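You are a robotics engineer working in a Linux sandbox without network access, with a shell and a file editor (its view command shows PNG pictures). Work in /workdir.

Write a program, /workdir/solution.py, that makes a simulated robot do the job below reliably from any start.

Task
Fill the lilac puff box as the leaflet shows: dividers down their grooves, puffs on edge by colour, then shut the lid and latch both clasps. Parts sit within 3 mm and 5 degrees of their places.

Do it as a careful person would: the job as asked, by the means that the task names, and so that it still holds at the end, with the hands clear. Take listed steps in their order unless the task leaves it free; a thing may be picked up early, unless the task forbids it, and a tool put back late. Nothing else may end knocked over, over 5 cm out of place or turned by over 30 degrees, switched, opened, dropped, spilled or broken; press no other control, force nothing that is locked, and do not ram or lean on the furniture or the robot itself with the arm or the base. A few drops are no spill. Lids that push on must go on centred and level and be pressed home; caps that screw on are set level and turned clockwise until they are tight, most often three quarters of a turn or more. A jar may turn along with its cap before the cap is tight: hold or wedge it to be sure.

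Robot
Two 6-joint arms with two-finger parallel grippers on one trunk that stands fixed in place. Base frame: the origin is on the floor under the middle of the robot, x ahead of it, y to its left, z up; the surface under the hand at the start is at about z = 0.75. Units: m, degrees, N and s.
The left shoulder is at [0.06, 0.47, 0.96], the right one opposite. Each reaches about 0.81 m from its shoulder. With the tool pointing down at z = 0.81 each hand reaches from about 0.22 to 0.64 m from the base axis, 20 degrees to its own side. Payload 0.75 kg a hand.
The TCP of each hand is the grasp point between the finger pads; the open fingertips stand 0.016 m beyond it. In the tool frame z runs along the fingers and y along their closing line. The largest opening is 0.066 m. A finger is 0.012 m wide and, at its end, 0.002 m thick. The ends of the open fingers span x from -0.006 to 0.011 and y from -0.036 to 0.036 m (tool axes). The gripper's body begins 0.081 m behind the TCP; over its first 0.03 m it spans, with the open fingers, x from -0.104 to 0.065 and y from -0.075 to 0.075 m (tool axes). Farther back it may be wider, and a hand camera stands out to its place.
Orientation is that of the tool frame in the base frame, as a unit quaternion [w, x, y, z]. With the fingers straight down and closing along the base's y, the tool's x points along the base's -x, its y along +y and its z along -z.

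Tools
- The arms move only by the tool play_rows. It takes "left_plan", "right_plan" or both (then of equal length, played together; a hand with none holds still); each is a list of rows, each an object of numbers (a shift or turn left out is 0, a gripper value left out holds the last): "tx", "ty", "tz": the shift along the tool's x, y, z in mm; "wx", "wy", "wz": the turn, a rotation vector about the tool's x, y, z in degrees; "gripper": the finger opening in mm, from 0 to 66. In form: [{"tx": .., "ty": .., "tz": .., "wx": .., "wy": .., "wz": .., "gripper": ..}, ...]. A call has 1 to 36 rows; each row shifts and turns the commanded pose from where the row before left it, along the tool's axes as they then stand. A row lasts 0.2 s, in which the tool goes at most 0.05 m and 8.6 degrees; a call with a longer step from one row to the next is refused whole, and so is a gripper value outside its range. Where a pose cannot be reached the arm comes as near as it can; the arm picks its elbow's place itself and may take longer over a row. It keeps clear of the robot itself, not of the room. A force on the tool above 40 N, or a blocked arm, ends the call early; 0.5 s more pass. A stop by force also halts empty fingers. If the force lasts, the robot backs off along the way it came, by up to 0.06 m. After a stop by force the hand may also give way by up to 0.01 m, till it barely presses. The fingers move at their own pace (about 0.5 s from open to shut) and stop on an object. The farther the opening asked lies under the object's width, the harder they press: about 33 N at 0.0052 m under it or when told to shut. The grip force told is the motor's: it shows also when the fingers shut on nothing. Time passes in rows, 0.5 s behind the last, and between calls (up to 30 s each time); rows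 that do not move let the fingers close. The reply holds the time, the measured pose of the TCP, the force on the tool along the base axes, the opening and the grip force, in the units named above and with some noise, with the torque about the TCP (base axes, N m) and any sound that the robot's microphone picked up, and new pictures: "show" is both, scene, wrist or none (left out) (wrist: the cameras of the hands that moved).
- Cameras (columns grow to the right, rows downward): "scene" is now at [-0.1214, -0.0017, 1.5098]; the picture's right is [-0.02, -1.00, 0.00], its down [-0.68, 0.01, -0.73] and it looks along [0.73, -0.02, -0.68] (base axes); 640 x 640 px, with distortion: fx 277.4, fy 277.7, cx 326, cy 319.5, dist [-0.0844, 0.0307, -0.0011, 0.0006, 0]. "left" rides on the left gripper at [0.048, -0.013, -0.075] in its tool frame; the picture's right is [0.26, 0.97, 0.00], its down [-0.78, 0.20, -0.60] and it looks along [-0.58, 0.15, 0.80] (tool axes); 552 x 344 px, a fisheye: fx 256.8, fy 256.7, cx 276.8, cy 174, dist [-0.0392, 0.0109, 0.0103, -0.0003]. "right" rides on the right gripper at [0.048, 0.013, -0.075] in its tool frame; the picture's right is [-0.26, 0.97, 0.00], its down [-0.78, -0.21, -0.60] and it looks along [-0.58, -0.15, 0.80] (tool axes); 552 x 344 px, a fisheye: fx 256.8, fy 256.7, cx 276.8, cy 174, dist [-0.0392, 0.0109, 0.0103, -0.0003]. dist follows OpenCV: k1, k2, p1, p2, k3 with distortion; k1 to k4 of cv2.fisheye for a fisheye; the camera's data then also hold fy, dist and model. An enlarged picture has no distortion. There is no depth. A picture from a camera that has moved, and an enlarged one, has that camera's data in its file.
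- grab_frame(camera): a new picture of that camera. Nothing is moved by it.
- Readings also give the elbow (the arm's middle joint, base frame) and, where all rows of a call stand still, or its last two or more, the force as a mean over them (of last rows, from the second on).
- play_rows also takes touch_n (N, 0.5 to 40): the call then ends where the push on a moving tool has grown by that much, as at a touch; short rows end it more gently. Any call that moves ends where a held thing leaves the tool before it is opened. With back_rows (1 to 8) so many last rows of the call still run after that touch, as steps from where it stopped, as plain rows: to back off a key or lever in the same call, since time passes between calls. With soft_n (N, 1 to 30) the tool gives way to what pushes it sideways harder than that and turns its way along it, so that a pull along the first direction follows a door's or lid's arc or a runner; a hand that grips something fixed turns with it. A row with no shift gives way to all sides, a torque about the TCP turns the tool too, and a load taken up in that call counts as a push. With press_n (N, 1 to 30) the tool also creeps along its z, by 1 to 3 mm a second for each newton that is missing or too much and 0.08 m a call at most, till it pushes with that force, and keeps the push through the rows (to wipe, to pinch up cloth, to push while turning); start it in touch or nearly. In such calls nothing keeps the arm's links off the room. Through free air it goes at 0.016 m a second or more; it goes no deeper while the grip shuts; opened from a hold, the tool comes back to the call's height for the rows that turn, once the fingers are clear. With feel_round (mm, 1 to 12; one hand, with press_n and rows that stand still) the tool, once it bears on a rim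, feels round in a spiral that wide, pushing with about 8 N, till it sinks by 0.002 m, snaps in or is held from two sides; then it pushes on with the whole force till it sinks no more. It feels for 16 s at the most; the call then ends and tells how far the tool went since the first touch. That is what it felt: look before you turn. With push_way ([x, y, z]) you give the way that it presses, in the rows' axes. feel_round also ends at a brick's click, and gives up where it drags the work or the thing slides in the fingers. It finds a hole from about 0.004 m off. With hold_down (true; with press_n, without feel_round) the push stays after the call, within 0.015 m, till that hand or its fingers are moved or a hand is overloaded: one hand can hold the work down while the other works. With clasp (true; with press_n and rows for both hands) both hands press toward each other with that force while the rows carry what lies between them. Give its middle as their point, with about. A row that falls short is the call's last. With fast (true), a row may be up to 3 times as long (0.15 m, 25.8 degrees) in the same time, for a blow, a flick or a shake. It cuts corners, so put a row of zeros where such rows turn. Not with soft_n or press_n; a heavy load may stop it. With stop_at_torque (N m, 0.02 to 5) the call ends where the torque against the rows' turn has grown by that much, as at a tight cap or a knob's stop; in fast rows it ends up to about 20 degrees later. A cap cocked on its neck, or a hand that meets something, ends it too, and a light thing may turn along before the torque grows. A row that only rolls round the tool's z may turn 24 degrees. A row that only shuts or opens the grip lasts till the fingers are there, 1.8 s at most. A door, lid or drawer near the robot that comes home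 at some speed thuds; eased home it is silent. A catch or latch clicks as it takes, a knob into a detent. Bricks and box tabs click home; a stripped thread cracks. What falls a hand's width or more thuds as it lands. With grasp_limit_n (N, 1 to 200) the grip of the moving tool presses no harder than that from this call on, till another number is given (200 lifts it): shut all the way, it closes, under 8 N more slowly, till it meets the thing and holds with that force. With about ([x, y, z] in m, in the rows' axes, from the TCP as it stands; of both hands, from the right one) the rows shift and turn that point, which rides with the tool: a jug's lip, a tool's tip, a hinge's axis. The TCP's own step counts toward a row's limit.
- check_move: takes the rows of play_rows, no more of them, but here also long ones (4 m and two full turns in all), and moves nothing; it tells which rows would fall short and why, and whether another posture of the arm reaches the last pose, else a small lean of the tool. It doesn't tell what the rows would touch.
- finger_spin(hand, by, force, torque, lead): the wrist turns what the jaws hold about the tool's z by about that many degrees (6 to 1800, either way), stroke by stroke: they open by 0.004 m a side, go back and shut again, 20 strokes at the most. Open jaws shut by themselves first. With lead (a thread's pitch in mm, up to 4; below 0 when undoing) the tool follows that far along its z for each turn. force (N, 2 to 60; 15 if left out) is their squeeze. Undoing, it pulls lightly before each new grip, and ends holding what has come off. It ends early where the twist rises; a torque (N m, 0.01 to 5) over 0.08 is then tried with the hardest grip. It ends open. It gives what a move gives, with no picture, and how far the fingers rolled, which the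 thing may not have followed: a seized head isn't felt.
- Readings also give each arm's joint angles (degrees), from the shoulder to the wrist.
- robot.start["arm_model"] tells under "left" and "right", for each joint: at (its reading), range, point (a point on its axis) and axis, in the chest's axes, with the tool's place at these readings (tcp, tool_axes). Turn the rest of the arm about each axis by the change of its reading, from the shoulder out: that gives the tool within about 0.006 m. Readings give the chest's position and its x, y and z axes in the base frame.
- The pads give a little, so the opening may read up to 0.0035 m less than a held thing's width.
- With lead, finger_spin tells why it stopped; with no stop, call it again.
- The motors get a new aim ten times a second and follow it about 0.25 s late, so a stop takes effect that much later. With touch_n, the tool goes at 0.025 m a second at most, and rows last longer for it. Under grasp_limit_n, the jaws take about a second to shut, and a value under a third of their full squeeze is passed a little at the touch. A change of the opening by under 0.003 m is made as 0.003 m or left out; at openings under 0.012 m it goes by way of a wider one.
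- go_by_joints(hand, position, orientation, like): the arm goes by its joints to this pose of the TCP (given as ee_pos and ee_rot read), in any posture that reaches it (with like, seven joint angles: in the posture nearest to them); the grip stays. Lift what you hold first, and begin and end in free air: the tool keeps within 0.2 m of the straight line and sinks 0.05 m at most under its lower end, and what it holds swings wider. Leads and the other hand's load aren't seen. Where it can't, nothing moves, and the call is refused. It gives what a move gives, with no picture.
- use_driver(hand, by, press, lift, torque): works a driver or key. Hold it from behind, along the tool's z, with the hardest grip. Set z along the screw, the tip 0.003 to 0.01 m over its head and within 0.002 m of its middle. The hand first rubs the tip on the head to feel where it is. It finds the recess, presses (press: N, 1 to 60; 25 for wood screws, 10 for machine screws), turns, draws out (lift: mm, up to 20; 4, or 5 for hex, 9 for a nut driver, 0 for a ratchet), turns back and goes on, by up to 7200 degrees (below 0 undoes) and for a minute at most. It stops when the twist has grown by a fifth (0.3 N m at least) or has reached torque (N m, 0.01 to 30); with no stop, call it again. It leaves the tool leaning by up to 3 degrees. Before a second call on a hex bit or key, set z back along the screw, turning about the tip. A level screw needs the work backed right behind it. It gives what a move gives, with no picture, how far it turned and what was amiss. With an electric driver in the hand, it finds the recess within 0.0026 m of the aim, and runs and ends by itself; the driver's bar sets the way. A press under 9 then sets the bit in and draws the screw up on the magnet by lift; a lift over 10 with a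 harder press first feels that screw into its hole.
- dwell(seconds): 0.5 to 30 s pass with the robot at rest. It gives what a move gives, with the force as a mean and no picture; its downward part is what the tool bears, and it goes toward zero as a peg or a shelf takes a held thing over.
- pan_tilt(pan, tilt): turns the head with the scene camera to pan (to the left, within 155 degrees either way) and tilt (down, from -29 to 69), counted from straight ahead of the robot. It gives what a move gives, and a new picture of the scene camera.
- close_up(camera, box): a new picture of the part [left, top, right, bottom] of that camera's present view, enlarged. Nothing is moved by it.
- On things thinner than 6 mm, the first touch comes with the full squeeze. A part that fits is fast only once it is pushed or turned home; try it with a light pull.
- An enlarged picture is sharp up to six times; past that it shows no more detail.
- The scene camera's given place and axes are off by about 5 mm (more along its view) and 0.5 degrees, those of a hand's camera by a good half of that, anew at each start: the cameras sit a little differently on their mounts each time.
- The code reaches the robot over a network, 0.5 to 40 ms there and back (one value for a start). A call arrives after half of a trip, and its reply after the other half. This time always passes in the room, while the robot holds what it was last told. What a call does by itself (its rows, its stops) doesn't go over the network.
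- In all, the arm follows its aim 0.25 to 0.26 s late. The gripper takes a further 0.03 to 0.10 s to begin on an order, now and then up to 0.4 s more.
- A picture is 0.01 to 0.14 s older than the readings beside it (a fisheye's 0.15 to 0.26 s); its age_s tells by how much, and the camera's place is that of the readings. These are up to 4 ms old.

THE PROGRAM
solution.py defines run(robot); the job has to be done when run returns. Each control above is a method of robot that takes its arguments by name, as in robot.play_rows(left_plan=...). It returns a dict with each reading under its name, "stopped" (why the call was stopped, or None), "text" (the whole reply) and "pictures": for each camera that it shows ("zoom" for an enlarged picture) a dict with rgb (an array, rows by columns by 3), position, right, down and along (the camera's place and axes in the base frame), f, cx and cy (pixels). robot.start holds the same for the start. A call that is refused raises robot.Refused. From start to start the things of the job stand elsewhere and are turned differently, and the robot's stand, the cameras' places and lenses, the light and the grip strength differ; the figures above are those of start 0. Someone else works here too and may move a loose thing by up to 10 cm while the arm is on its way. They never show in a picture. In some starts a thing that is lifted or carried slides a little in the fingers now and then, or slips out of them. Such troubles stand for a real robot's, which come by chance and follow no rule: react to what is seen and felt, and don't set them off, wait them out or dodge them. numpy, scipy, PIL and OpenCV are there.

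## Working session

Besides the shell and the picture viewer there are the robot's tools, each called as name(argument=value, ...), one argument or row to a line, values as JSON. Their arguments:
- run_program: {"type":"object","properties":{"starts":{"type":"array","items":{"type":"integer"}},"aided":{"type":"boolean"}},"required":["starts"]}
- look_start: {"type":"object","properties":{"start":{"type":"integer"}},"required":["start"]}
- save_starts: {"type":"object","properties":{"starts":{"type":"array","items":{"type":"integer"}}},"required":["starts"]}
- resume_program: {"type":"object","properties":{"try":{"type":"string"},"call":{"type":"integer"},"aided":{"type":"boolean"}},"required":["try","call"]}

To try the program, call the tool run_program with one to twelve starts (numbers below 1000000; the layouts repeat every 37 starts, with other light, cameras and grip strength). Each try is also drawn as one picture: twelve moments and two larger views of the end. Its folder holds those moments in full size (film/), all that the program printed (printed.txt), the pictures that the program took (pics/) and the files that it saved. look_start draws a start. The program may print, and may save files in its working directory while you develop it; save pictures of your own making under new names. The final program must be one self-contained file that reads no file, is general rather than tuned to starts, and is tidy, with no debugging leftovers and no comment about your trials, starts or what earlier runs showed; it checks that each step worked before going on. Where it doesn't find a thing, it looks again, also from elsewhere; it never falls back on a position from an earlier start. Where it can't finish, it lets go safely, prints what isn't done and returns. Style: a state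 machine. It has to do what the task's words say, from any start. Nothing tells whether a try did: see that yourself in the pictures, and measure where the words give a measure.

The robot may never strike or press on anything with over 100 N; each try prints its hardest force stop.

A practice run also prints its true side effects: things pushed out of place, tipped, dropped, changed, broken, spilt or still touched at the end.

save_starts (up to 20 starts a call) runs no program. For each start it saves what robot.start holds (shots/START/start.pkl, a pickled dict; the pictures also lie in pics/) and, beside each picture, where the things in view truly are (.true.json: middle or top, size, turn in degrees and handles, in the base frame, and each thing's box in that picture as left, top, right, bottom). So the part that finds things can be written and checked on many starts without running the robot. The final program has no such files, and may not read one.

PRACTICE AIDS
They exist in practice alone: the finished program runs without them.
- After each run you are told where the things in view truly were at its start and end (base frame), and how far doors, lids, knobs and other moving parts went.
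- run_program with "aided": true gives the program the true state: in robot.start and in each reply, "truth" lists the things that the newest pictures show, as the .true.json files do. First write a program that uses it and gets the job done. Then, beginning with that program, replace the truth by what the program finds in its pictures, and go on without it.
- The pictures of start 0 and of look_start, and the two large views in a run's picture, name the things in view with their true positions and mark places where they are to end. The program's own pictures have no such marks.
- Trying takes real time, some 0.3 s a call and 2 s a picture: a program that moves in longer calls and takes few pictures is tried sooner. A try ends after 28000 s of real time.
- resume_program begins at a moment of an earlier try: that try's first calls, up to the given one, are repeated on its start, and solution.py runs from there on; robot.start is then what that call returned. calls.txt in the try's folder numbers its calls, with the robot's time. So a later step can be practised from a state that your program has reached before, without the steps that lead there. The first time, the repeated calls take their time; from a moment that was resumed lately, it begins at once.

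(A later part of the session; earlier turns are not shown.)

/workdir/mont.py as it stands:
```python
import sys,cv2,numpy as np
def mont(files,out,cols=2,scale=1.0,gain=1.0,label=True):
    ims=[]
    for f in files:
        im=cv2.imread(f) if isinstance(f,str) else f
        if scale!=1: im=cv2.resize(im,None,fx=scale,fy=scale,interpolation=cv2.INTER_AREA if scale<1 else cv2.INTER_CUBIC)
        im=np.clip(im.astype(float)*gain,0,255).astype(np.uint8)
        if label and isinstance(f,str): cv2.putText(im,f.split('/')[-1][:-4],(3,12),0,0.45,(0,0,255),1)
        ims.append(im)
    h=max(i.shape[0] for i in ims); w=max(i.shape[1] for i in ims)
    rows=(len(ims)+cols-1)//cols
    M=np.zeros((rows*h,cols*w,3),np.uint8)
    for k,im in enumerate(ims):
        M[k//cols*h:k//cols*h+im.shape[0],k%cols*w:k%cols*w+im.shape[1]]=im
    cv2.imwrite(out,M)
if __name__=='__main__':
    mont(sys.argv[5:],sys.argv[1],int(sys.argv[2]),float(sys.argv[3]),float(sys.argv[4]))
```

View /workdir/v/a.png

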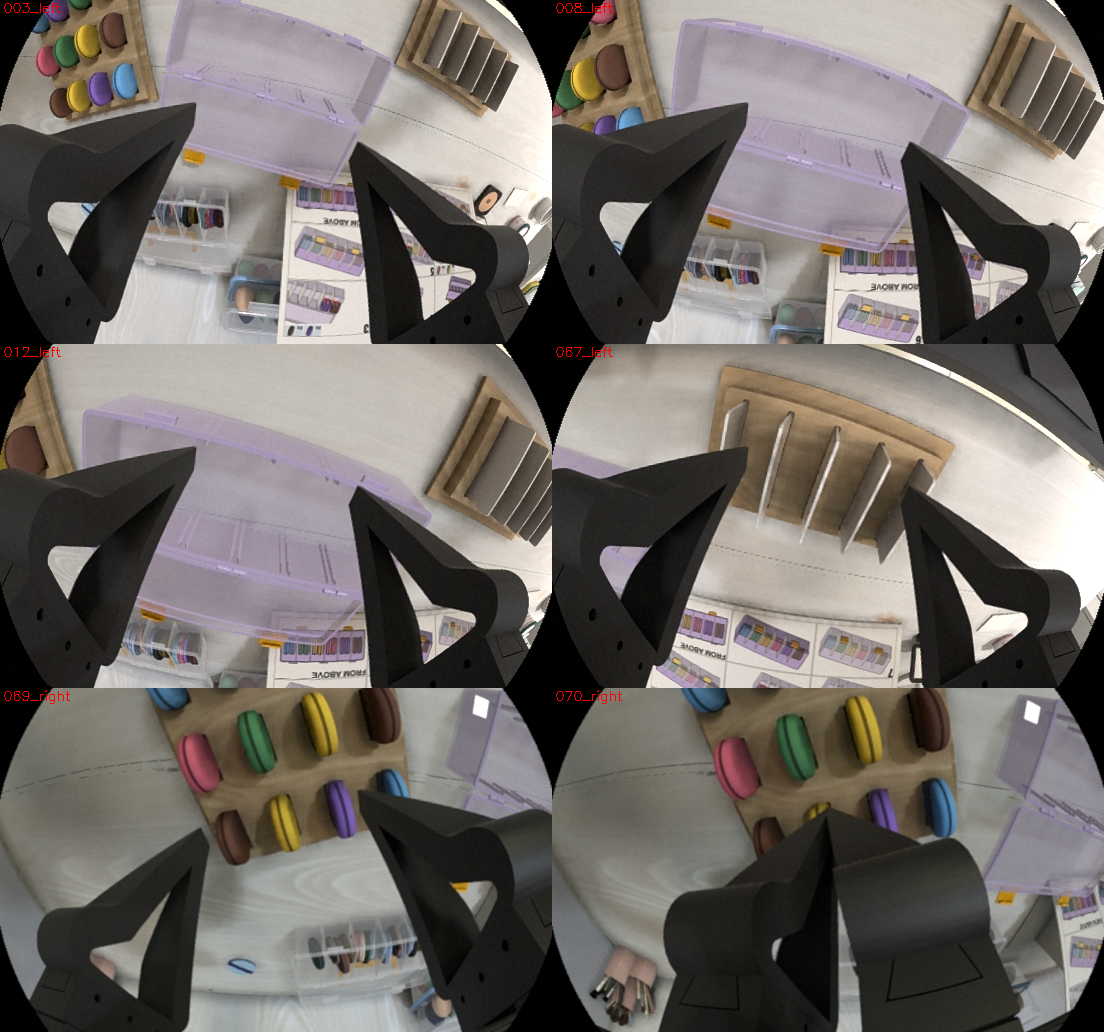

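View /workdir/v/b.png

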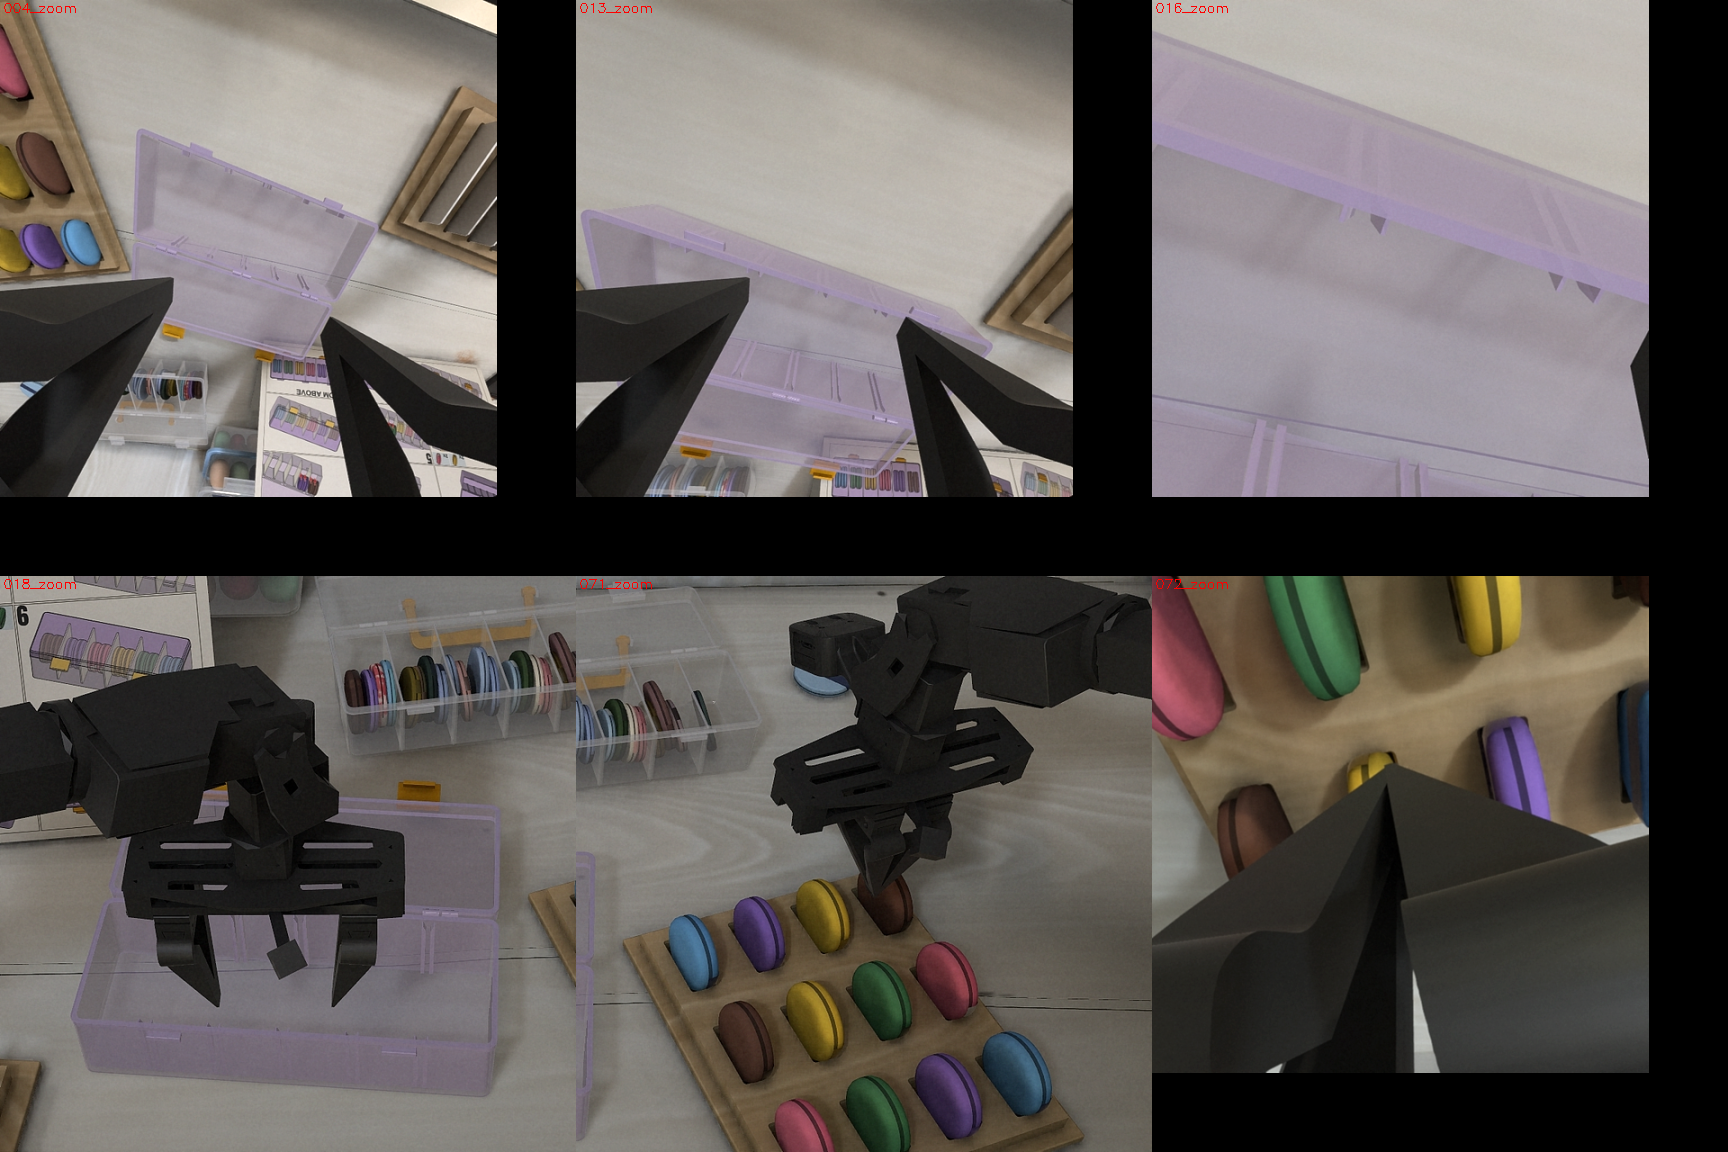

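```bash
cd /workdir; mkdir -p src; cat > src/kin_test.py <<'EOF'
import pickle,numpy as np
from scipy.spatial.transform import Rotation as Rot
np.set_printoptions(precision=5,suppress=True,linewidth=200)
# bring the arm model back to zero readings
for st in (0,1,2,3):
  d=pickle.load(open(f'shots/{st}/start.pkl','rb'))
  for n in ('left','right'):
    m=d['arm_model'][n]
    P=np.array(m['point']);A=np.array(m['axis']);q=np.radians(m['at']);tcp=np.array(m['tcp']);T=np.array(m['tool_axes'])
    P=np.vstack([P,tcp]);
    for j in range(6,-1,-1):
        if j==2: continue
        R=Rot.from_rotvec(-q[j]*A[j]/np.linalg.norm(A[j])).as_matrix()
        P[j+1:]=(P[j+1:]-P[j])@R.T+P[j];A[j+1:]=A[j+1:]@R.T;T=T@R.T
    print(st,n,d['chest position']);print(np.hstack([P[:7],A]) if st==0 else '',P[7],T.round(4).tolist())
EOF
python3 src/kin_test.py
```

```text
0 left [0.0001, -0.0, 0.9599]
[[ 0.06     0.47    -0.048    0.       0.      -1.     ]
 [ 0.06     0.47     0.      -0.00003  1.00001  0.     ]
 [ 0.06     0.47     0.       0.       0.       0.     ]
 [ 0.11959  0.47001  0.30002 -0.00003  1.00001 -0.     ]
 [ 0.11963  0.46998  0.5     -0.00001 -0.00004 -0.99999]
 [ 0.11955  0.47004  0.59997 -0.00003  1.00001 -0.00008]
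 [ 0.11956  0.47006  0.7048  -0.00003 -0.00012 -0.99997]] [0.11947 0.47007 0.79973] [[1.0, -0.0007, 0.0007], [0.0007, 1.0, -0.0002], [-0.0008, 0.0001, 1.0]]
0 right [0.0001, -0.0, 0.9599]
[[ 0.06    -0.47    -0.048    0.       0.       1.     ]
 [ 0.06    -0.47     0.      -0.00005  0.99999  0.     ]
 [ 0.06    -0.47     0.       0.       0.       0.     ]
 [ 0.11952 -0.46997  0.30003 -0.00005  0.99999 -0.     ]
 [ 0.11953 -0.47001  0.50007 -0.0001  -0.00006  1.00003]
 [ 0.1195  -0.47002  0.60004 -0.00007  0.99999  0.00005]
 [ 0.11945 -0.47     0.70486  0.00003 -0.0001   1.00001]] [ 0.11941 -0.47003  0.79978] [[1.0, 0.0007, 0.0008], [-0.0008, 1.0, 0.0001], [-0.0008, -0.0001, 1.0]]
1 left [-0.0, -0.0, 0.9601]
 [0.11941 0.47003 0.79978] [[1.0, -0.001, 0.0008], [0.0009, 1.0, 0.0001], [-0.0008, -0.0001, 1.0]]
1 right [-0.0, -0.0, 0.9601]
 [ 0.11948 -0.46994  0.7998 ] [[1.0, 0.0006, 0.0008], [-0.0006, 1.0, -0.0001], [-0.0008, 0.0001, 1.0]]
2 left [0.0002, -0.0, 0.9599]
 [0.11942 0.47003 0.79978] [[1.0, -0.0009, 0.0009], [0.0009, 1.0, -0.0], [-0.0008, -0.0, 1.0]]
2 right [0.0002, -0.0, 0.9599]
 [ 0.1194  -0.47005  0.79982] [[1.0, 0.0005, 0.0009], [-0.0006, 1.0, -0.0], [-0.0009, -0.0, 1.0]]
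3 left [-0.0001, 0.0, 0.9599]
 [0.11954 0.46997 0.79967] [[1.0, -0.0008, 0.0008], [0.0008, 1.0, 0.0], [-0.0009, 0.0, 1.0]]
3 right [-0.0001, 0.0, 0.9599]
 [ 0.11953 -0.47007  0.79966] [[1.0, 0.0009, 0.0008], [-0.0008, 1.0, -0.0], [-0.0007, -0.0, 1.0]]
```

```bash
cd /workdir; cat > src/geo.py <<'EOF'
import numpy as np
import cv2
from scipy.spatial.transform import Rotation as Rot

# ---------------------------------------------------------------- rigid motions

def rot(axis, degrees):
    return Rot.from_euler(axis, degrees, degrees=True).as_matrix()


def pose(R=np.eye(3), p=(0, 0, 0)):
    T = np.eye(4)
    T[:3, :3] = R
    T[:3, 3] = p
    return T


def shift(x=0.0, y=0.0, z=0.0):
    return pose(p=(x, y, z))


def turn(axis, degrees):
    return pose(rot(axis, degrees))


def inv(T):
    return pose(T[:3, :3].T, -T[:3, :3].T @ T[:3, 3])


def apply(T, points):
    return np.asarray(points, float) @ T[:3, :3].T + T[:3, 3]


def from_vec(v):
    """Pose from three shifts (m) and a rotation vector (rad)."""
    return pose(Rot.from_rotvec(v[3:6]).as_matrix(), v[:3])


def to_vec(T):
    return np.r_[T[:3, 3], Rot.from_matrix(T[:3, :3]).as_rotvec()]


def yaw_of(T):
    return float(np.degrees(np.arctan2(-T[0, 1], T[1, 1])))


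def flat_pose(x, y, z, yaw):
    return pose(rot('z', yaw), (x, y, z))


def unit(v):
    v = np.asarray(v, float)
    return v / np.linalg.norm(v, axis=-1, keepdims=True)


DOWN = pose(np.diag([-1.0, 1.0, -1.0]))

# ---------------------------------------------------------------- arm kinematics

SIDE = {'left': 1.0, 'right': -1.0}
UPPER_ARM = (0.05955, 0.3)
FOREARM = 0.3
HAND = 0.1998
JOINT_LOW = np.radians([-175, -104, 2, -175, -105, -175])
JOINT_HIGH = np.radians([175, 70, 178, 175, 126, 175])


def shoulder(name):
    return np.array([0.06, 0.47 * SIDE[name], 0.96])


def forward(name, q):
    c, s = np.cos(q), np.sin(q)
    rz = lambda i: np.array([[c[i], -s[i], 0], [s[i], c[i], 0], [0, 0, 1]])
    ry = lambda i: np.array([[c[i], 0, s[i]], [0, 1, 0], [-s[i], 0, c[i]]])
    upper = rz(0) @ ry(1)
    fore = upper @ ry(2)
    tool = fore @ rz(3) @ ry(4) @ rz(5)
    p = shoulder(name) + upper @ [UPPER_ARM[0], 0, UPPER_ARM[1]] + FOREARM * fore[:, 2] + HAND * tool[:, 2]
    return pose(tool, p)


def wrist_reach(name, T):
    return float(np.linalg.norm(T[:3, 3] - HAND * T[:3, 2] - shoulder(name)))


def inverse(name, T):
    """Joint angles (elbow up, wrist bent down) for a tool pose, or None."""
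    w = T[:3, 3] - HAND * T[:3, 2] - shoulder(name)
    upper, bend = np.hypot(*UPPER_ARM), np.arctan2(*UPPER_ARM)
    r, d = np.hypot(w[0], w[1]), np.linalg.norm(w)
    c = (d * d - upper ** 2 - FOREARM ** 2) / (2 * upper * FOREARM)
    if abs(c) > 1:
        return None
    elbow = np.arccos(c)
    q = np.zeros(6)
    q[0] = np.arctan2(w[1], w[0])
    q[1] = np.arctan2(r, w[2]) - np.arctan2(FOREARM * np.sin(elbow), upper + FOREARM * c) - bend
    q[2] = elbow + bend
    M = (rot('z', np.degrees(q[0])) @ rot('y', np.degrees(q[1] + q[2]))).T @ T[:3, :3]
    q[3] = np.arctan2(M[1, 2], M[0, 2])
    q[4] = np.arccos(np.clip(M[2, 2], -1, 1))
    q[5] = np.arctan2(M[2, 1], -M[2, 0])
    return q if np.all(q > JOINT_LOW) and np.all(q < JOINT_HIGH) else None

# ---------------------------------------------------------------- pictures

class View:
    """A picture with its camera model; T is the camera's pose as the robot reads it."""

    def __init__(self, picture):
        self.rgb = picture['rgb']
        self.h, self.w = self.rgb.shape[:2]
        axes = np.column_stack([picture[k] for k in ('right', 'down', 'along')])
        u, _, vt = np.linalg.svd(axes)
        self.T = pose(u @ vt, picture['position'])
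        self.f = np.array([picture['f'], picture.get('fy', picture['f'])], float)
        self.c = np.array([picture['cx'], picture['cy']], float)
        self.model = picture.get('model')
        self.dist = np.array(picture.get('dist', ()), float)

    def distort(self, xy):
        r2 = np.sum(xy * xy, -1, keepdims=True)
        k = self.dist
        if self.model == 'fisheye':
            r = np.sqrt(r2) + 1e-12
            t = np.arctan(r)
            return xy / r * t * (1 + t * t * (k[0] + t * t * (k[1] + t * t * (k[2] + t * t * k[3]))))
        if self.model and len(k):
            x, y = xy[..., :1], xy[..., 1:]
            skew = np.concatenate([2 * k[2] * x * y + k[3] * (r2 + 2 * x * x),
                                   k[2] * (r2 + 2 * y * y) + 2 * k[3] * x * y], -1)
            return xy * (1 + r2 * (k[0] + r2 * (k[1] + r2 * k[4]))) + skew
        return xy

    def pixels(self, points):
        """Pixels of points that are given in the camera's own frame."""
        points = np.asarray(points, float)
        return self.distort(points[..., :2] / np.maximum(points[..., 2:], 1e-3)) * self.f + self.c

    def project(self, points):
        return self.pixels(apply(inv(self.T), points))

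    def rays(self, uv):
        """Directions of pixels in the camera's own frame."""
        want = (np.asarray(uv, float) - self.c) / self.f
        xy = want.copy()
        if self.model:
            for _ in range(30):
                gain = 1 + np.sum(xy * xy, -1, keepdims=True) if self.model == 'fisheye' else 1
                xy = xy + (want - self.distort(xy)) * np.sqrt(gain)
        return np.concatenate([xy, np.ones_like(xy[..., :1])], -1)

    def on_plane(self, uv, z):
        d = self.rays(uv) @ self.T[:3, :3].T
        return self.T[:3, 3] + d * (z - self.T[2, 3]) / d[..., 2:]
EOF
cat > src/dev_arm.py <<'EOF'

import pickle
np.set_printoptions(precision=4,suppress=True,linewidth=200)
def q2R(q): return Rot.from_quat([q[1],q[2],q[3],q[0]]).as_matrix()
def R2q(R):
    q=Rot.from_matrix(R).as_quat(); return [float(q[3]),float(q[0]),float(q[1]),float(q[2])]
LOG=[]
class DArm:
    def __init__(s,robot,name):
        s.robot=robot;s.n=name;s.upd(robot.start);s.cmd=s.T.copy()
        s.base=View(robot.start['pictures'][name]) if name in robot.start['pictures'] else None
        if s.base is not None: s.mount=inv(s.T)@s.base.T
    def upd(s,r):
        s.r=r;s.T=pose(q2R(r[s.n+'_ee_rot']),r[s.n+'_ee_pos'])
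        q=np.array(r[s.n+'_joint angles'])[[0,1,3,4,5,6]]; q[[0,3,5]]*=-SIDE[s.n]; s.q=np.radians(q)
    def rep(s,tag=''):
        qc=inverse(s.n,s.cmd)
        print(tag,s.n,'t',s.r['clock'],'p',s.T[:3,3],'err',((s.T[:3,3]-s.cmd[:3,3])*1000).round(1),'dq',np.degrees(s.q-qc).round(2),'F',s.r[s.n+'_force'],'w',s.r[s.n+'_gripper_width'],s.r['stopped'])
        LOG.append(dict(tag=tag,n=s.n,cmd=s.cmd.copy(),r={k:v for k,v in s.r.items() if k not in('pictures','text')}))
    def jump(s,T):
        r=s.robot.go_by_joints(hand=s.n,position=[float(x) for x in T[:3,3]],orientation=R2q(T[:3,:3]));s.cmd=T.copy();s.upd(r);s.rep('jump')
    def move(s,T,step=0.03,rstep=6,tag='',still=0,grip=None,**kw):
        assert inverse(s.n,T) is not None, 'unreachable'
        d=T[:3,3]-s.cmd[:3,3]
        rv=Rot.from_matrix(s.cmd[:3,:3].T@T[:3,:3]).as_rotvec()
        n=int(max(1,np.ceil(np.linalg.norm(d)/step),np.ceil(np.degrees(np.linalg.norm(rv))/rstep)))
        rows=[];Rc=s.cmd[:3,:3].copy()
        for i in range(n):
            t=Rc.T@d/n*1000; w=np.degrees(rv)/n
            rows.append(dict(tx=t[0],ty=t[1],tz=t[2],wx=w[0],wy=w[1],wz=w[2]))
            Rc=Rc@Rot.from_rotvec(rv/n).as_matrix()
        rows=[{k:float(v) for k,v in r.items()} for r in rows]+[{'tx':0.0}]*still
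        if grip is not None: rows[0]['gripper']=grip
        r=s.robot.play_rows(**{s.n+'_plan':rows},**kw)
        s.cmd=T.copy();s.upd(r);s.rep(tag);return r
    def zoom(s,xc,yc,h):
        uv=s.base.pixels(np.array([[xc-h,yc,1],[xc+h,yc,1]]))
        v=float(np.clip(uv[:,1].mean(),6,338))
        box=[int(np.clip(uv[0,0],0,540)),int(v-6),int(np.clip(uv[1,0],12,552)),int(v+6)]
        r=s.robot.close_up(camera=s.n,box=box)
        z=View(r['pictures']['zoom']);print('zoom',box,z.f,z.c);return z
    def zoom_at(s,P,h):
        c=apply(inv(s.T@s.mount),P); return s.zoom(c[0]/c[2],c[1]/c[2],h)
EOF
cat > src/x1.py <<'EOF'

def run(robot):
    L=DArm(robot,'left');R=DArm(robot,'right')
    R.jump(shift(0.25,-0.45,1.0)@DOWN)
    B=flat_pose(0.388,0.049,0.75,-5)
    for (x,y,z,tilt,yaw) in [(0,0,0.2,0,0),(0.0,0.0,0.13,0,0),(-0.06,0.0,0.13,-20,0),(0.02,0.04,0.16,10,0),(0,0.11,0.14,0,-50),(0.02,0.16,0.12,0,-80),(0.0,0.06,0.12,0,20)]:
        T=B@shift(x,y,z)@turn('z',yaw)@turn('y',tilt)@DOWN
        if inverse('left',T) is None or wrist_reach('left',T)>0.6: print('skip',x,y,z);continue
        L.move(T,still=2)
        L.zoom(0,-0.35,1.0)
        L.zoom(0,-0.25,0.5)
        if (x,z)==(0,0.13):
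            L.zoom_at(apply(B,[0.047,0,0.05]),0.17);L.zoom_at(apply(B,[-0.047,0,0.05]),0.17)
        if x==-0.06:
            L.zoom_at(apply(B,[0.047,0,0.04]),0.17);L.zoom_at(apply(B,[-0.047,0.065,0.05]),0.17)
    # leaflet
    L.move(shift(0.47,0.22,0.97)@turn('y',-25)@DOWN,still=2)
    robot.grab_frame(camera='left')
    L.zoom_at([0.62,0.2,0.79],0.35)
    L.move(B@shift(0,0.05,0.16)@DOWN,still=2)
    q0=inverse('left',L.cmd)
    for j in range(6):
        for d in [0.3]*4+[-0.3]*8+[0.3]*4:
            q0[j]+=np.radians(d*(2 if j>2 else 1));L.move(forward('left',q0),tag='j%d'%j)
    pickle.dump(LOG,open('log.pkl','wb'))
EOF
cat src/geo.py src/dev_arm.py src/x1.py > solution.py
```

```text
(no output)
```

run_program(
  starts=[0],
)

```text
start 0: the program ran to its end; ended at 92 s after 126 calls; force stops 0; side effects: none; picture: runs/005_start0/film.png
truly, at the start (base frame, m): lilac puff box middle [0.388, 0.049, 0.779], turned -95.0 degrees; divider middle [0.305, 0.407, 0.785], turned -95.0 degrees; divider middle [0.302, 0.369, 0.785], turned -95.0 degrees; divider middle [0.299, 0.331, 0.785], turned -95.0 degrees; divider middle [0.295, 0.293, 0.785], turned -95.0 degrees; divider middle [0.292, 0.255, 0.785], turned -95.0 degrees; brown cushion puff middle [0.38, -0.189, 0.785], turned 18.0 degrees; brown cushion puff middle [0.504, -0.313, 0.785], turned 18.0 degrees; purple cushion puff middle [0.336, -0.312, 0.785], turned 18.0 degrees; purple cushion puff middle [0.473, -0.214, 0.785], turned 18.0 degrees; pink cushion puff middle [0.428, -0.338, 0.785], turned 18.0 degrees; pink cushion puff middle [0.304, -0.213, 0.785], turned 18.0 degrees; yellow cushion puff middle [0.396, -0.238, 0.785], turned 18.0 degrees; yellow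 cushion puff middle [0.488, -0.264, 0.785], turned 18.0 degrees; green cushion puff middle [0.32, -0.263, 0.785], turned 18.0 degrees; green cushion puff middle [0.412, -0.288, 0.785], turned 18.0 degrees
truly, at the end (base frame, m): lilac puff box middle [0.388, 0.049, 0.779], turned -95.0 degrees; divider middle [0.305, 0.407, 0.785], turned -95.0 degrees; divider middle [0.302, 0.369, 0.785], turned -95.0 degrees; divider middle [0.299, 0.331, 0.785], turned -95.0 degrees; divider middle [0.295, 0.293, 0.785], turned -95.0 degrees; divider middle [0.292, 0.255, 0.785], turned -95.0 degrees; brown cushion puff middle [0.38, -0.189, 0.785], turned 18.0 degrees; brown cushion puff middle [0.504, -0.313, 0.785], turned 18.0 degrees; purple cushion puff middle [0.336, -0.312, 0.785], turned 18.0 degrees; purple cushion puff middle [0.473, -0.214, 0.785], turned 18.0 degrees; pink cushion puff middle [0.428, -0.338, 0.785], turned 18.0 degrees; pink cushion puff middle [0.304, -0.213, 0.785], turned 18.0 degrees; yellow cushion puff middle [0.396, -0.238, 0.785], turned 18.0 degrees; yellow cushion puff middle [0.488, -0.264, 0.785], turned 18.0 degrees; green cushion puff middle [0.32, -0.263, 0.785], turned 18.0 degrees; green cushion puff middle [0.412, -0.288, 0.785], turned 18.0 degrees
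0.7] dq [-0.04 -0.04  0.22 -0.5   0.12  0.36] F [-2.7, 4.4, -1.4] w 0.066 None
j4 left t 80.0 p [0.3926 0.0957 0.9093] err [-1.2 -1.6 -0.7] dq [-0.04 -0.04  0.22 -0.5  -0.48  0.36] F [3.7, -4.6, 1.4] w 0.066 None
j4 left t 80.7 p [0.3911 0.0972 0.9093] err [-1.3 -1.6 -0.7] dq [-0.04 -0.04  0.22 -0.5  -0.38  0.36] F [0.6, -0.7, 0.4] w 0.066 None
j5 left t 81.4 p [0.391  0.0974 0.909 ] err [-1.4 -1.4 -1. ] dq [-0.04 -0.04  0.32 -0.5  -0.48 -0.04] F [3.5, -4.7, 0.2] w 0.066 None
j5 left t 82.1 p [0.3909 0.0977 0.9085] err [-1.5 -1.1 -1.5] dq [-0.04 -0.04  0.42 -0.5  -0.48 -0.34] F [3.7, -5.2, 2.0] w 0.066 None
j5 left t 82.8 p [0.3907 0.0979 0.9082] err [-1.7 -0.9 -1.8] dq [-0.04 -0.04  0.42 -0.5  -0.48 -0.04] F [1.3, -2.0, 0.2] w 0.066 None
j5 left t 83.6 p [0.3903 0.0983 0.9081] err [-2.1 -0.5 -1.9] dq [-0.04 -0.04  0.42 -0.5  -0.28 -0.14] F [-0.7, 1.3, -0.8] w 0.066 None
j5 left t 84.3 p [0.3896 0.0992 0.9083] err [-2.8  0.4 -1.7] dq [-0.04 -0.04  0.42 -0.5   0.02  0.26] F [-4.4, 5.6, -1.7] w 0.066 None
j5 left t 85.0 p [0.3897 0.0991 0.9083] err [-2.7  0.3 -1.7] dq [-0.04 -0.04  0.42 -0.5   0.02  0.86] F [-3.6, 5.4, -2.2] w 0.066 None
j5 left t 85.7 p [0.3898 0.0995 0.9091] err [-2.6  0.7 -0.9] dq [-0.04 -0.04  0.22 -0.5   0.32  0.76] F [-4.5, 5.8, -0.6] w 0.066 None
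j5 left t 86.5 p [0.39   0.0981 0.909 ] err [-2.4 -0.7 -1. ] dq [-0.04 -0.04  0.22 -0.6  -0.08  0.86] F [0.7, 0.2, 1.1] w 0.066 None
j5 left t 87.2 p [0.39   0.0981 0.909 ] err [-2.4 -0.7 -1. ] dq [-0.04 -0.04  0.22 -0.6  -0.08  0.66] F [-1.1, 0.9, -0.2] w 0.066 None
j5 left t 87.9 p [0.3901 0.0982 0.909 ] err [-2.3 -0.6 -1. ] dq [-0.04 -0.04  0.22 -0.6  -0.08  0.56] F [-1.5, 1.4, -0.7] w 0.066 None
j5 left t 88.6 p [0.3902 0.0982 0.909 ] err [-2.2 -0.6 -1. ] dq [-0.04 -0.04  0.22 -0.6  -0.08  0.46] F [-1.3, 0.3, 0.0] w 0.066 None
j5 left t 89.3 p [0.3902 0.0983 0.909 ] err [-2.2 -0.5 -1. ] dq [-0.04 -0.04  0.22 -0.6  -0.08  0.36] F [-1.5, 1.3, -0.5] w 0.066 None
j5 left t 90.1 p [0.3902 0.0983 0.909 ] err [-2.2 -0.5 -1. ] dq [-0.04 -0.04  0.22 -0.6  -0.08  0.06] F [-1.2, 1.2, -0.2] w 0.066 None
j5 left t 90.8 p [0.3903 0.0983 0.909 ] err [-2.1 -0.5 -1. ] dq [-0.04 -0.04  0.22 -0.5  -0.08 -0.24] F [-1.5, 0.8, -0.3] w 0.066 None
j5 left t 91.5 p [0.3903 0.0983 0.909 ] err [-2.1 -0.5 -1. ] dq [-0.04 -0.04  0.22 -0.5  -0.08  0.06] F [-1.4, 0.4, 0.5] w 0.066 None
j5 left t 92.2 p [0.3903 0.0983 0.909 ] err [-2.1 -0.5 -1. ] dq [-0.04 -0.04  0.22 -0.5  -0.08 -0.14] F [-0.5, 0.9, -0.9] w 0.066 None
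```

```bash
cd /workdir; grep -v '^j[0-5]' runs/005_start0/printed.txt | cut -c1-200; grep '^j[0-4]' runs/005_start0/printed.txt | sed 's/left t.*err/err/; s/w 0.066 None//' | awk 'NR<=48 || NR%2==0'; ls runs/005_start0 runs/005_start0/pics/*.png | tr '\n' ' ' | sed 's#runs/005_start0/pics/##g'
```

```text
jump right t 1.7 p [ 0.2502 -0.449   0.998 ] err [ 0.2  1.  -2. ] dq [ 0.19  0.74 -0.03  0.1   0.19 -0.11] F [5.3, 1.7, 3.5] w 0.066 None
 left t 3.6 p [0.3858 0.0492 0.9514] err [-2.2  0.2  1.4] dq [-0.12  0.08 -0.29 -0.3   0.72 -0.12] F [-8.4, 10.3, -2.7] w 0.066 None
zoom [83, 100, 470, 112] [274.7 274.7] [276.6 362.5]
zoom [160, 110, 392, 122] [549.1 549.1] [278.1 408.6]
 left t 5.2 p [0.3883 0.0466 0.8861] err [ 0.3 -2.4  6.1] dq [-0.02 -0.11 -0.97 -0.3   0.78 -0.02] F [0.5, -0.5, 2.9] w 0.066 None
zoom [83, 100, 470, 112] [274.7 274.7] [276.6 362.5]
zoom [160, 110, 392, 122] [549.1 549.1] [278.1 408.6]
zoom [222, 141, 308, 153] [1617.5 1617.5] [353.4 448.5]
zoom [265, 13, 339, 25] [1591. 1591.] [  85.9 1409.4]
 left t 7.0 p [0.3303 0.0554 0.8746] err [ 2.1  1.2 -5.4] dq [ 0.37  0.8  -0.29 -0.33  0.14  0.38] F [5.2, -9.8, -2.6] w 0.066 None
zoom [83, 100, 470, 112] [274.7 274.7] [276.6 362.5]
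zoom [160, 110, 392, 122] [549.1 549.1] [278.1 408.6]
zoom [211, 146, 297, 158] [1607.8 1607.8] [424.2 416.3]
zoom [340, 94, 411, 106] [1579.4 1579.4] [-408.9  782.3]
 left t 9.0 p [0.4098 0.0874 0.9118] err [-1.6  0.3  1.8] dq [ 0.1  -0.33  0.35 -0.49  0.09  0.12] F [-10.3, 8.8, -1.7] w 0.066 None
zoom [83, 100, 470, 112] [274.7 274.7] [276.6 362.5]
zoom [160, 110, 392, 122] [549.1 549.1] [278.1 408.6]
 left t 11.8 p [0.395  0.1556 0.884 ] err [-2.6 -3.  -6. ] dq [-0.21  1.   -0.47 -0.6   0.38 -0.11] F [6.9, -8.0, -2.7] w 0.066 None
zoom [83, 100, 470, 112] [274.7 274.7] [276.6 362.5]
zoom [160, 110, 392, 122] [549.1 549.1] [278.1 408.6]
 left t 13.7 p [0.4203 0.203  0.8658] err [-1.6 -3.6 -4.2] dq [-0.25  0.92 -0.49 -0.7   0.27 -0.05] F [5.7, -4.3, -1.5] w 0.066 None
zoom [83, 100, 470, 112] [274.7 274.7] [276.6 362.5]
zoom [160, 110, 392, 122] [549.1 549.1] [278.1 408.6]
 left t 18.1 p [0.394  0.1114 0.8715] err [0.8 2.6 1.5] dq [ 0.51 -0.47  0.51 -0.7  -0.14  0.81] F [-6.3, 8.6, 0.2] w 0.066 None
zoom [83, 100, 470, 112] [274.7 274.7] [276.6 362.5]
zoom [160, 110, 392, 122] [549.1 549.1] [278.1 408.6]
 left t 20.3 p [0.4678 0.2171 0.965 ] err [-2.2 -2.9 -5. ] dq [-0.08  0.64 -0.41 -1.25  0.5   0.6 ] F [7.9, -5.8, -0.5] w 0.066 None
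zoom [169, 99, 335, 111] [782.8 782.8] [364.6 501.4]
 left t 22.4 p [0.3915 0.0996 0.9126] err [-0.9  0.8  2.6] dq [ 0.16 -0.34  0.02 -0.4   0.42 -0.04] F [-7.6, 7.4, -0.6] w 0.066 None
j0 err [-2.6 -1.2  2.6] dq [-0.14 -0.24 -0.08 -0.4   0.32  0.06] F [-5.1, 5.4, 0.8] 
j0 err [-3.9 -3.5  2.7] dq [-0.44 -0.24 -0.08 -0.4   0.12  0.06] F [-1.5, 1.9, 1.8] 
j0 err [-4.3 -3.9  2.7] dq [-0.54 -0.24 -0.08 -0.4   0.12  0.06] F [-2.2, 1.2, 1.7] 
j0 err [-2.8 -2.5  2.6] dq [-0.24 -0.24 -0.08 -0.6   0.12  0.26] F [-0.5, 1.4, 1.5] 
j0 err [-0.8 -0.7  2.6] dq [ 0.06 -0.24 -0.08 -0.6   0.12  0.26] F [-2.5, 1.5, 0.2] 
j0 err [1.8 0.3 2. ] dq [ 0.36 -0.24  0.02 -0.6  -0.28  0.26] F [2.9, -2.2, 1.9] 
j0 err [2.1 0.7 1.9] dq [ 0.46 -0.24  0.12 -0.6  -0.28  0.26] F [2.3, -1.3, 0.6] 
j0 err [0.6 2.1 1.9] dq [ 0.46 -0.24  0.02 -0.6   0.32  0.26] F [-4.5, 5.4, -0.2] 
j0 err [1.4 2.  1.9] dq [ 0.46 -0.24  0.02 -0.6   0.22  0.26] F [-0.1, -0.3, 1.7] 
j0 err [1.3 1.8 2. ] dq [ 0.46 -0.24  0.02 -0.6   0.12  0.26] F [-1.6, 2.4, 0.4] 
j0 err [1.6 1.  1.6] dq [ 0.46 -0.24  0.02 -0.6  -0.08  0.26] F [1.3, -0.7, 1.0] 
j0 err [1.2 1.1 1.7] dq [ 0.36 -0.24  0.02 -0.4   0.02  0.16] F [-0.3, 1.5, 0.4] 
j0 err [-1.3 -0.5  1.6] dq [ 0.06 -0.24  0.02 -0.5   0.12  0.26] F [-0.9, -0.3, 0.3] 
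j0 err [-2.9 -2.3  1.6] dq [-0.24 -0.24  0.02 -0.4   0.02  0.26] F [-2.4, 1.6, 1.0] 
j0 err [-3.  -2.5  1.7] dq [-0.24 -0.24  0.02 -0.4   0.02  0.26] F [-1.6, 0.1, 0.6] 
j0 err [-3.2 -2.6  1.6] dq [-0.34 -0.24  0.12 -0.4   0.02  0.26] F [-0.3, 0.1, 0.7] 
j1 err [-2.9 -0.9  2.2] dq [-0.14 -0.34  0.02 -0.4   0.32  0.26] F [-7.3, 8.1, -1.3] 
j1 err [-2.  -1.7  4.7] dq [-0.14 -0.54  0.02 -0.4   0.12  0.26] F [-2.4, 1.7, 0.4] 
j1 err [-1.7 -2.3  5.3] dq [-0.14 -0.64  0.02 -0.4  -0.08  0.26] F [-2.5, 3.2, 1.5] 
j1 err [-0.9 -3.   5.7] dq [-0.14 -0.64  0.02 -0.4  -0.38  0.26] F [0.2, 0.4, 3.1] 
j1 err [-2.1 -1.5  2.3] dq [-0.14 -0.34  0.22 -0.4  -0.08  0.16] F [-2.8, 2.2, 0.0] 
j1 err [-3.  -0.4 -0.3] dq [-0.14 -0.04  0.22 -0.4   0.22  0.16] F [-3.7, 3.5, -1.0] 
j1 err [-2.5 -0.9 -2.9] dq [-0.14  0.26  0.12 -0.4   0.02  0.16] F [0.7, -1.1, -0.3] 
j1 err [-3.4  0.1 -5.3] dq [-0.14  0.56  0.12 -0.4   0.32  0.16] F [-2.4, 2.4, -3.0] 
j1 err [-3.4 -0.7 -8. ] dq [-0.14  0.86  0.12 -0.5   0.22  0.26] F [1.5, -3.5, -2.4] 
j1 err [-2.8 -0.7 -9.3] dq [-0.14  0.96  0.12 -0.4  -0.08  0.16] F [5.2, -4.2, -2.4] 
j1 err [ -3.5   0.  -10.8] dq [-0.14  1.26  0.02 -0.4   0.42  0.16] F [0.0, -0.5, -5.0] 
j1 err [ -2.9  -0.8 -10. ] dq [-0.14  1.16 -0.08 -0.6   0.22  0.16] F [3.4, -5.0, -2.7] 
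j1 err [-2.2 -1.9 -7.2] dq [-0.14  0.76  0.02 -0.6  -0.18  0.26] F [7.8, -8.7, -1.6] 
j1 err [-2.1 -1.9 -5.4] dq [-0.14  0.46  0.22 -0.5  -0.48  0.26] F [6.8, -8.1, -1.1] 
j1 err [-2.8 -0.8 -2.8] dq [-0.14  0.16  0.22 -0.5   0.02  0.26] F [0.0, -2.0, 0.1] 
j1 err [-2.8 -0.8 -0.2] dq [-0.14 -0.14  0.22 -0.5   0.12  0.26] F [-3.8, 4.6, -0.2] 
j2 err [-1.4 -2.2  0.6] dq [-0.14 -0.14  0.12 -0.5  -0.28  0.26] F [2.9, -3.7, 1.5] 
j2 err [-1.4 -2.   2.3] dq [-0.14 -0.14 -0.18 -0.5   0.22  0.26] F [-2.7, 1.1, 0.4] 
j2 err [-1.3 -2.3  1.4] dq [-0.14 -0.14 -0.08 -0.5  -0.08  0.26] F [3.9, -3.9, 0.7] 
j2 err [-1.4 -2.1  2. ] dq [-0.14 -0.14 -0.18 -0.5   0.22  0.26] F [-1.1, 1.5, 0.3] 
j2 err [-2.3 -0.9  0.5] dq [-0.04 -0.14  0.12 -0.5   0.22  0.26] F [-3.2, 2.7, -0.7] 
j2 err [-3.3  0.3 -0.7] dq [-0.04 -0.14  0.32 -0.5   0.32  0.26] F [-5.2, 4.9, -0.6] 
j2 err [-3.3  0.3 -2.2] dq [-0.04 -0.14  0.62 -0.4  -0.18  0.26] F [-4.6, 4.1, -1.3] 
j2 err [-3.   0.4 -1.2] dq [-0.04 -0.14  0.42 -0.4   0.12  0.26] F [-4.8, 5.3, -0.5] 
j2 err [-2.8  0.1 -0.3] dq [-0.04 -0.14  0.22 -0.4   0.22  0.26] F [-7.3, 7.6, -1.1] 
j2 err [-2.5 -0.1 -1.3] dq [-0.04 -0.14  0.42 -0.4  -0.08  0.26] F [-1.6, 1.9, -0.9] 
j2 err [-2.4 -0.  -0.5] dq [-0.04 -0.04  0.22 -0.4   0.22  0.26] F [-5.9, 6.5, -1.4] 
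j2 err [-3.   0.  -1.8] dq [-0.04 -0.04  0.52 -0.5   0.02  0.26] F [-3.1, 3.4, -0.2] 
j2 err [-1.2 -1.8 -0.9] dq [-0.04 -0.04  0.32 -0.4  -0.48  0.26] F [4.1, -4.7, 0.7] 
j2 err [-1.5 -1.5  0.6] dq [-0.04 -0.04  0.02 -0.4   0.02  0.26] F [-2.4, 2.9, 0.2] 
j2 err [-0.9 -2.   0.6] dq [-0.04 -0.04  0.02 -0.4  -0.28  0.26] F [3.9, -4.4, 1.0] 
j2 err [-0.8 -2.3  2.1] dq [-0.04 -0.04 -0.28 -0.4   0.02  0.26] F [2.4, -1.9, 2.0] 
j3 err [-2.  -2.8  1.7] dq [-0.04 -0.04 -0.18 -0.8   0.12  0.26] F [-1.1, 2.4, 0.0] 
j3 err [-1.5 -2.5  1.1] dq [-0.04 -0.04 -0.08 -0.7  -0.08  0.26] F [2.6, -4.3, 2.0] 
j3 err [-1.1 -1.9  1.1] dq [-0.04 -0.04 -0.08 -0.5  -0.08  0.16] F [0.3, -0.1, 0.9] 
j3 err [-1.2 -1.3 -0.8] dq [-0.04 -0.04  0.22 -0.3  -0.38  0.16] F [2.8, -2.6, 0.2] 
j3 err [-1.5 -0.5 -0.7] dq [-0.04 -0.04  0.32 -0.3  -0.18  0.26] F [2.6, -3.4, 1.6] 
j3 err [-1.3 -0.4 -0.9] dq [-0.04 -0.04  0.32 -0.2  -0.18  0.16] F [3.1, -3.9, 0.6] 
j3 err [-2.4 -1.2 -1. ] dq [-0.04 -0.04  0.32 -0.7  -0.18  0.16] F [-1.5, 1.4, 0.3] 
j3 err [-1.8 -0.5 -0.8] dq [-0.04 -0.04  0.32 -0.4  -0.18  0.16] F [-0.9, 1.7, -0.6] 
j4 err [-2.3 -1.2 -0.8] dq [-0.04 -0.04  0.32 -0.6  -0.18  0.26] F [-0.5, 0.2, 0.1] 
j4 err [-1.1 -0.4 -0.8] dq [-0.04 -0.04  0.32 -0.3  -0.28  0.26] F [-1.0, 1.0, -0.7] 
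j4 err [-2.9  1.  -0.6] dq [-0.04 -0.04  0.22 -0.4   0.42  0.26] F [-3.9, 5.3, -0.8] 
j4 err [-2.2 -0.6 -0.7] dq [-0.04 -0.04  0.22 -0.5   0.02  0.36] F [-1.0, 0.7, 0.4] 
j4 err [-2.1  0.2 -0.7] dq [-0.04 -0.04  0.22 -0.4   0.12  0.36] F [-0.1, 0.5, 0.5] 
j4 err [-2.5  0.9 -0.9] dq [-0.04 -0.04  0.22 -0.3   0.42  0.36] F [-4.3, 4.5, -0.9] 
j4 err [-2.5  0.  -0.7] dq [-0.04 -0.04  0.22 -0.5   0.12  0.36] F [-2.7, 4.4, -1.4] 
j4 err [-1.3 -1.6 -0.7] dq [-0.04 -0.04  0.22 -0.5  -0.38  0.36] F [0.6, -0.7, 0.4] 
000_left.png 000_right.png 000_scene.png 003_zoom.png 004_zoom.png 007_zoom.png 008_zoom.png 009_zoom.png 010_zoom.png 012_zoom.png 013_zoom.png 014_zoom.png 015_zoom.png 017_zoom.png 018_zoom.png 021_zoom.png 022_zoom.png 024_zoom.png 025_zoom.png 028_zoom.png 029_zoom.png 031_left.png 032_zoom.png  runs/005_start0: calls.txt film film.png log.pkl pics printed.txt solution.py 
```

```bash
cd /workdir; P=runs/005_start0/pics; python3 mont.py v/a.png 3 1 1.1 $P/003_zoom.png $P/007_zoom.png $P/021_zoom.png $P/009_zoom.png $P/010_zoom.png  $P/024_zoom.png $P/014_zoom.png $P/015_zoom.png $P/032_zoom.png
```

```text
(no output)
```

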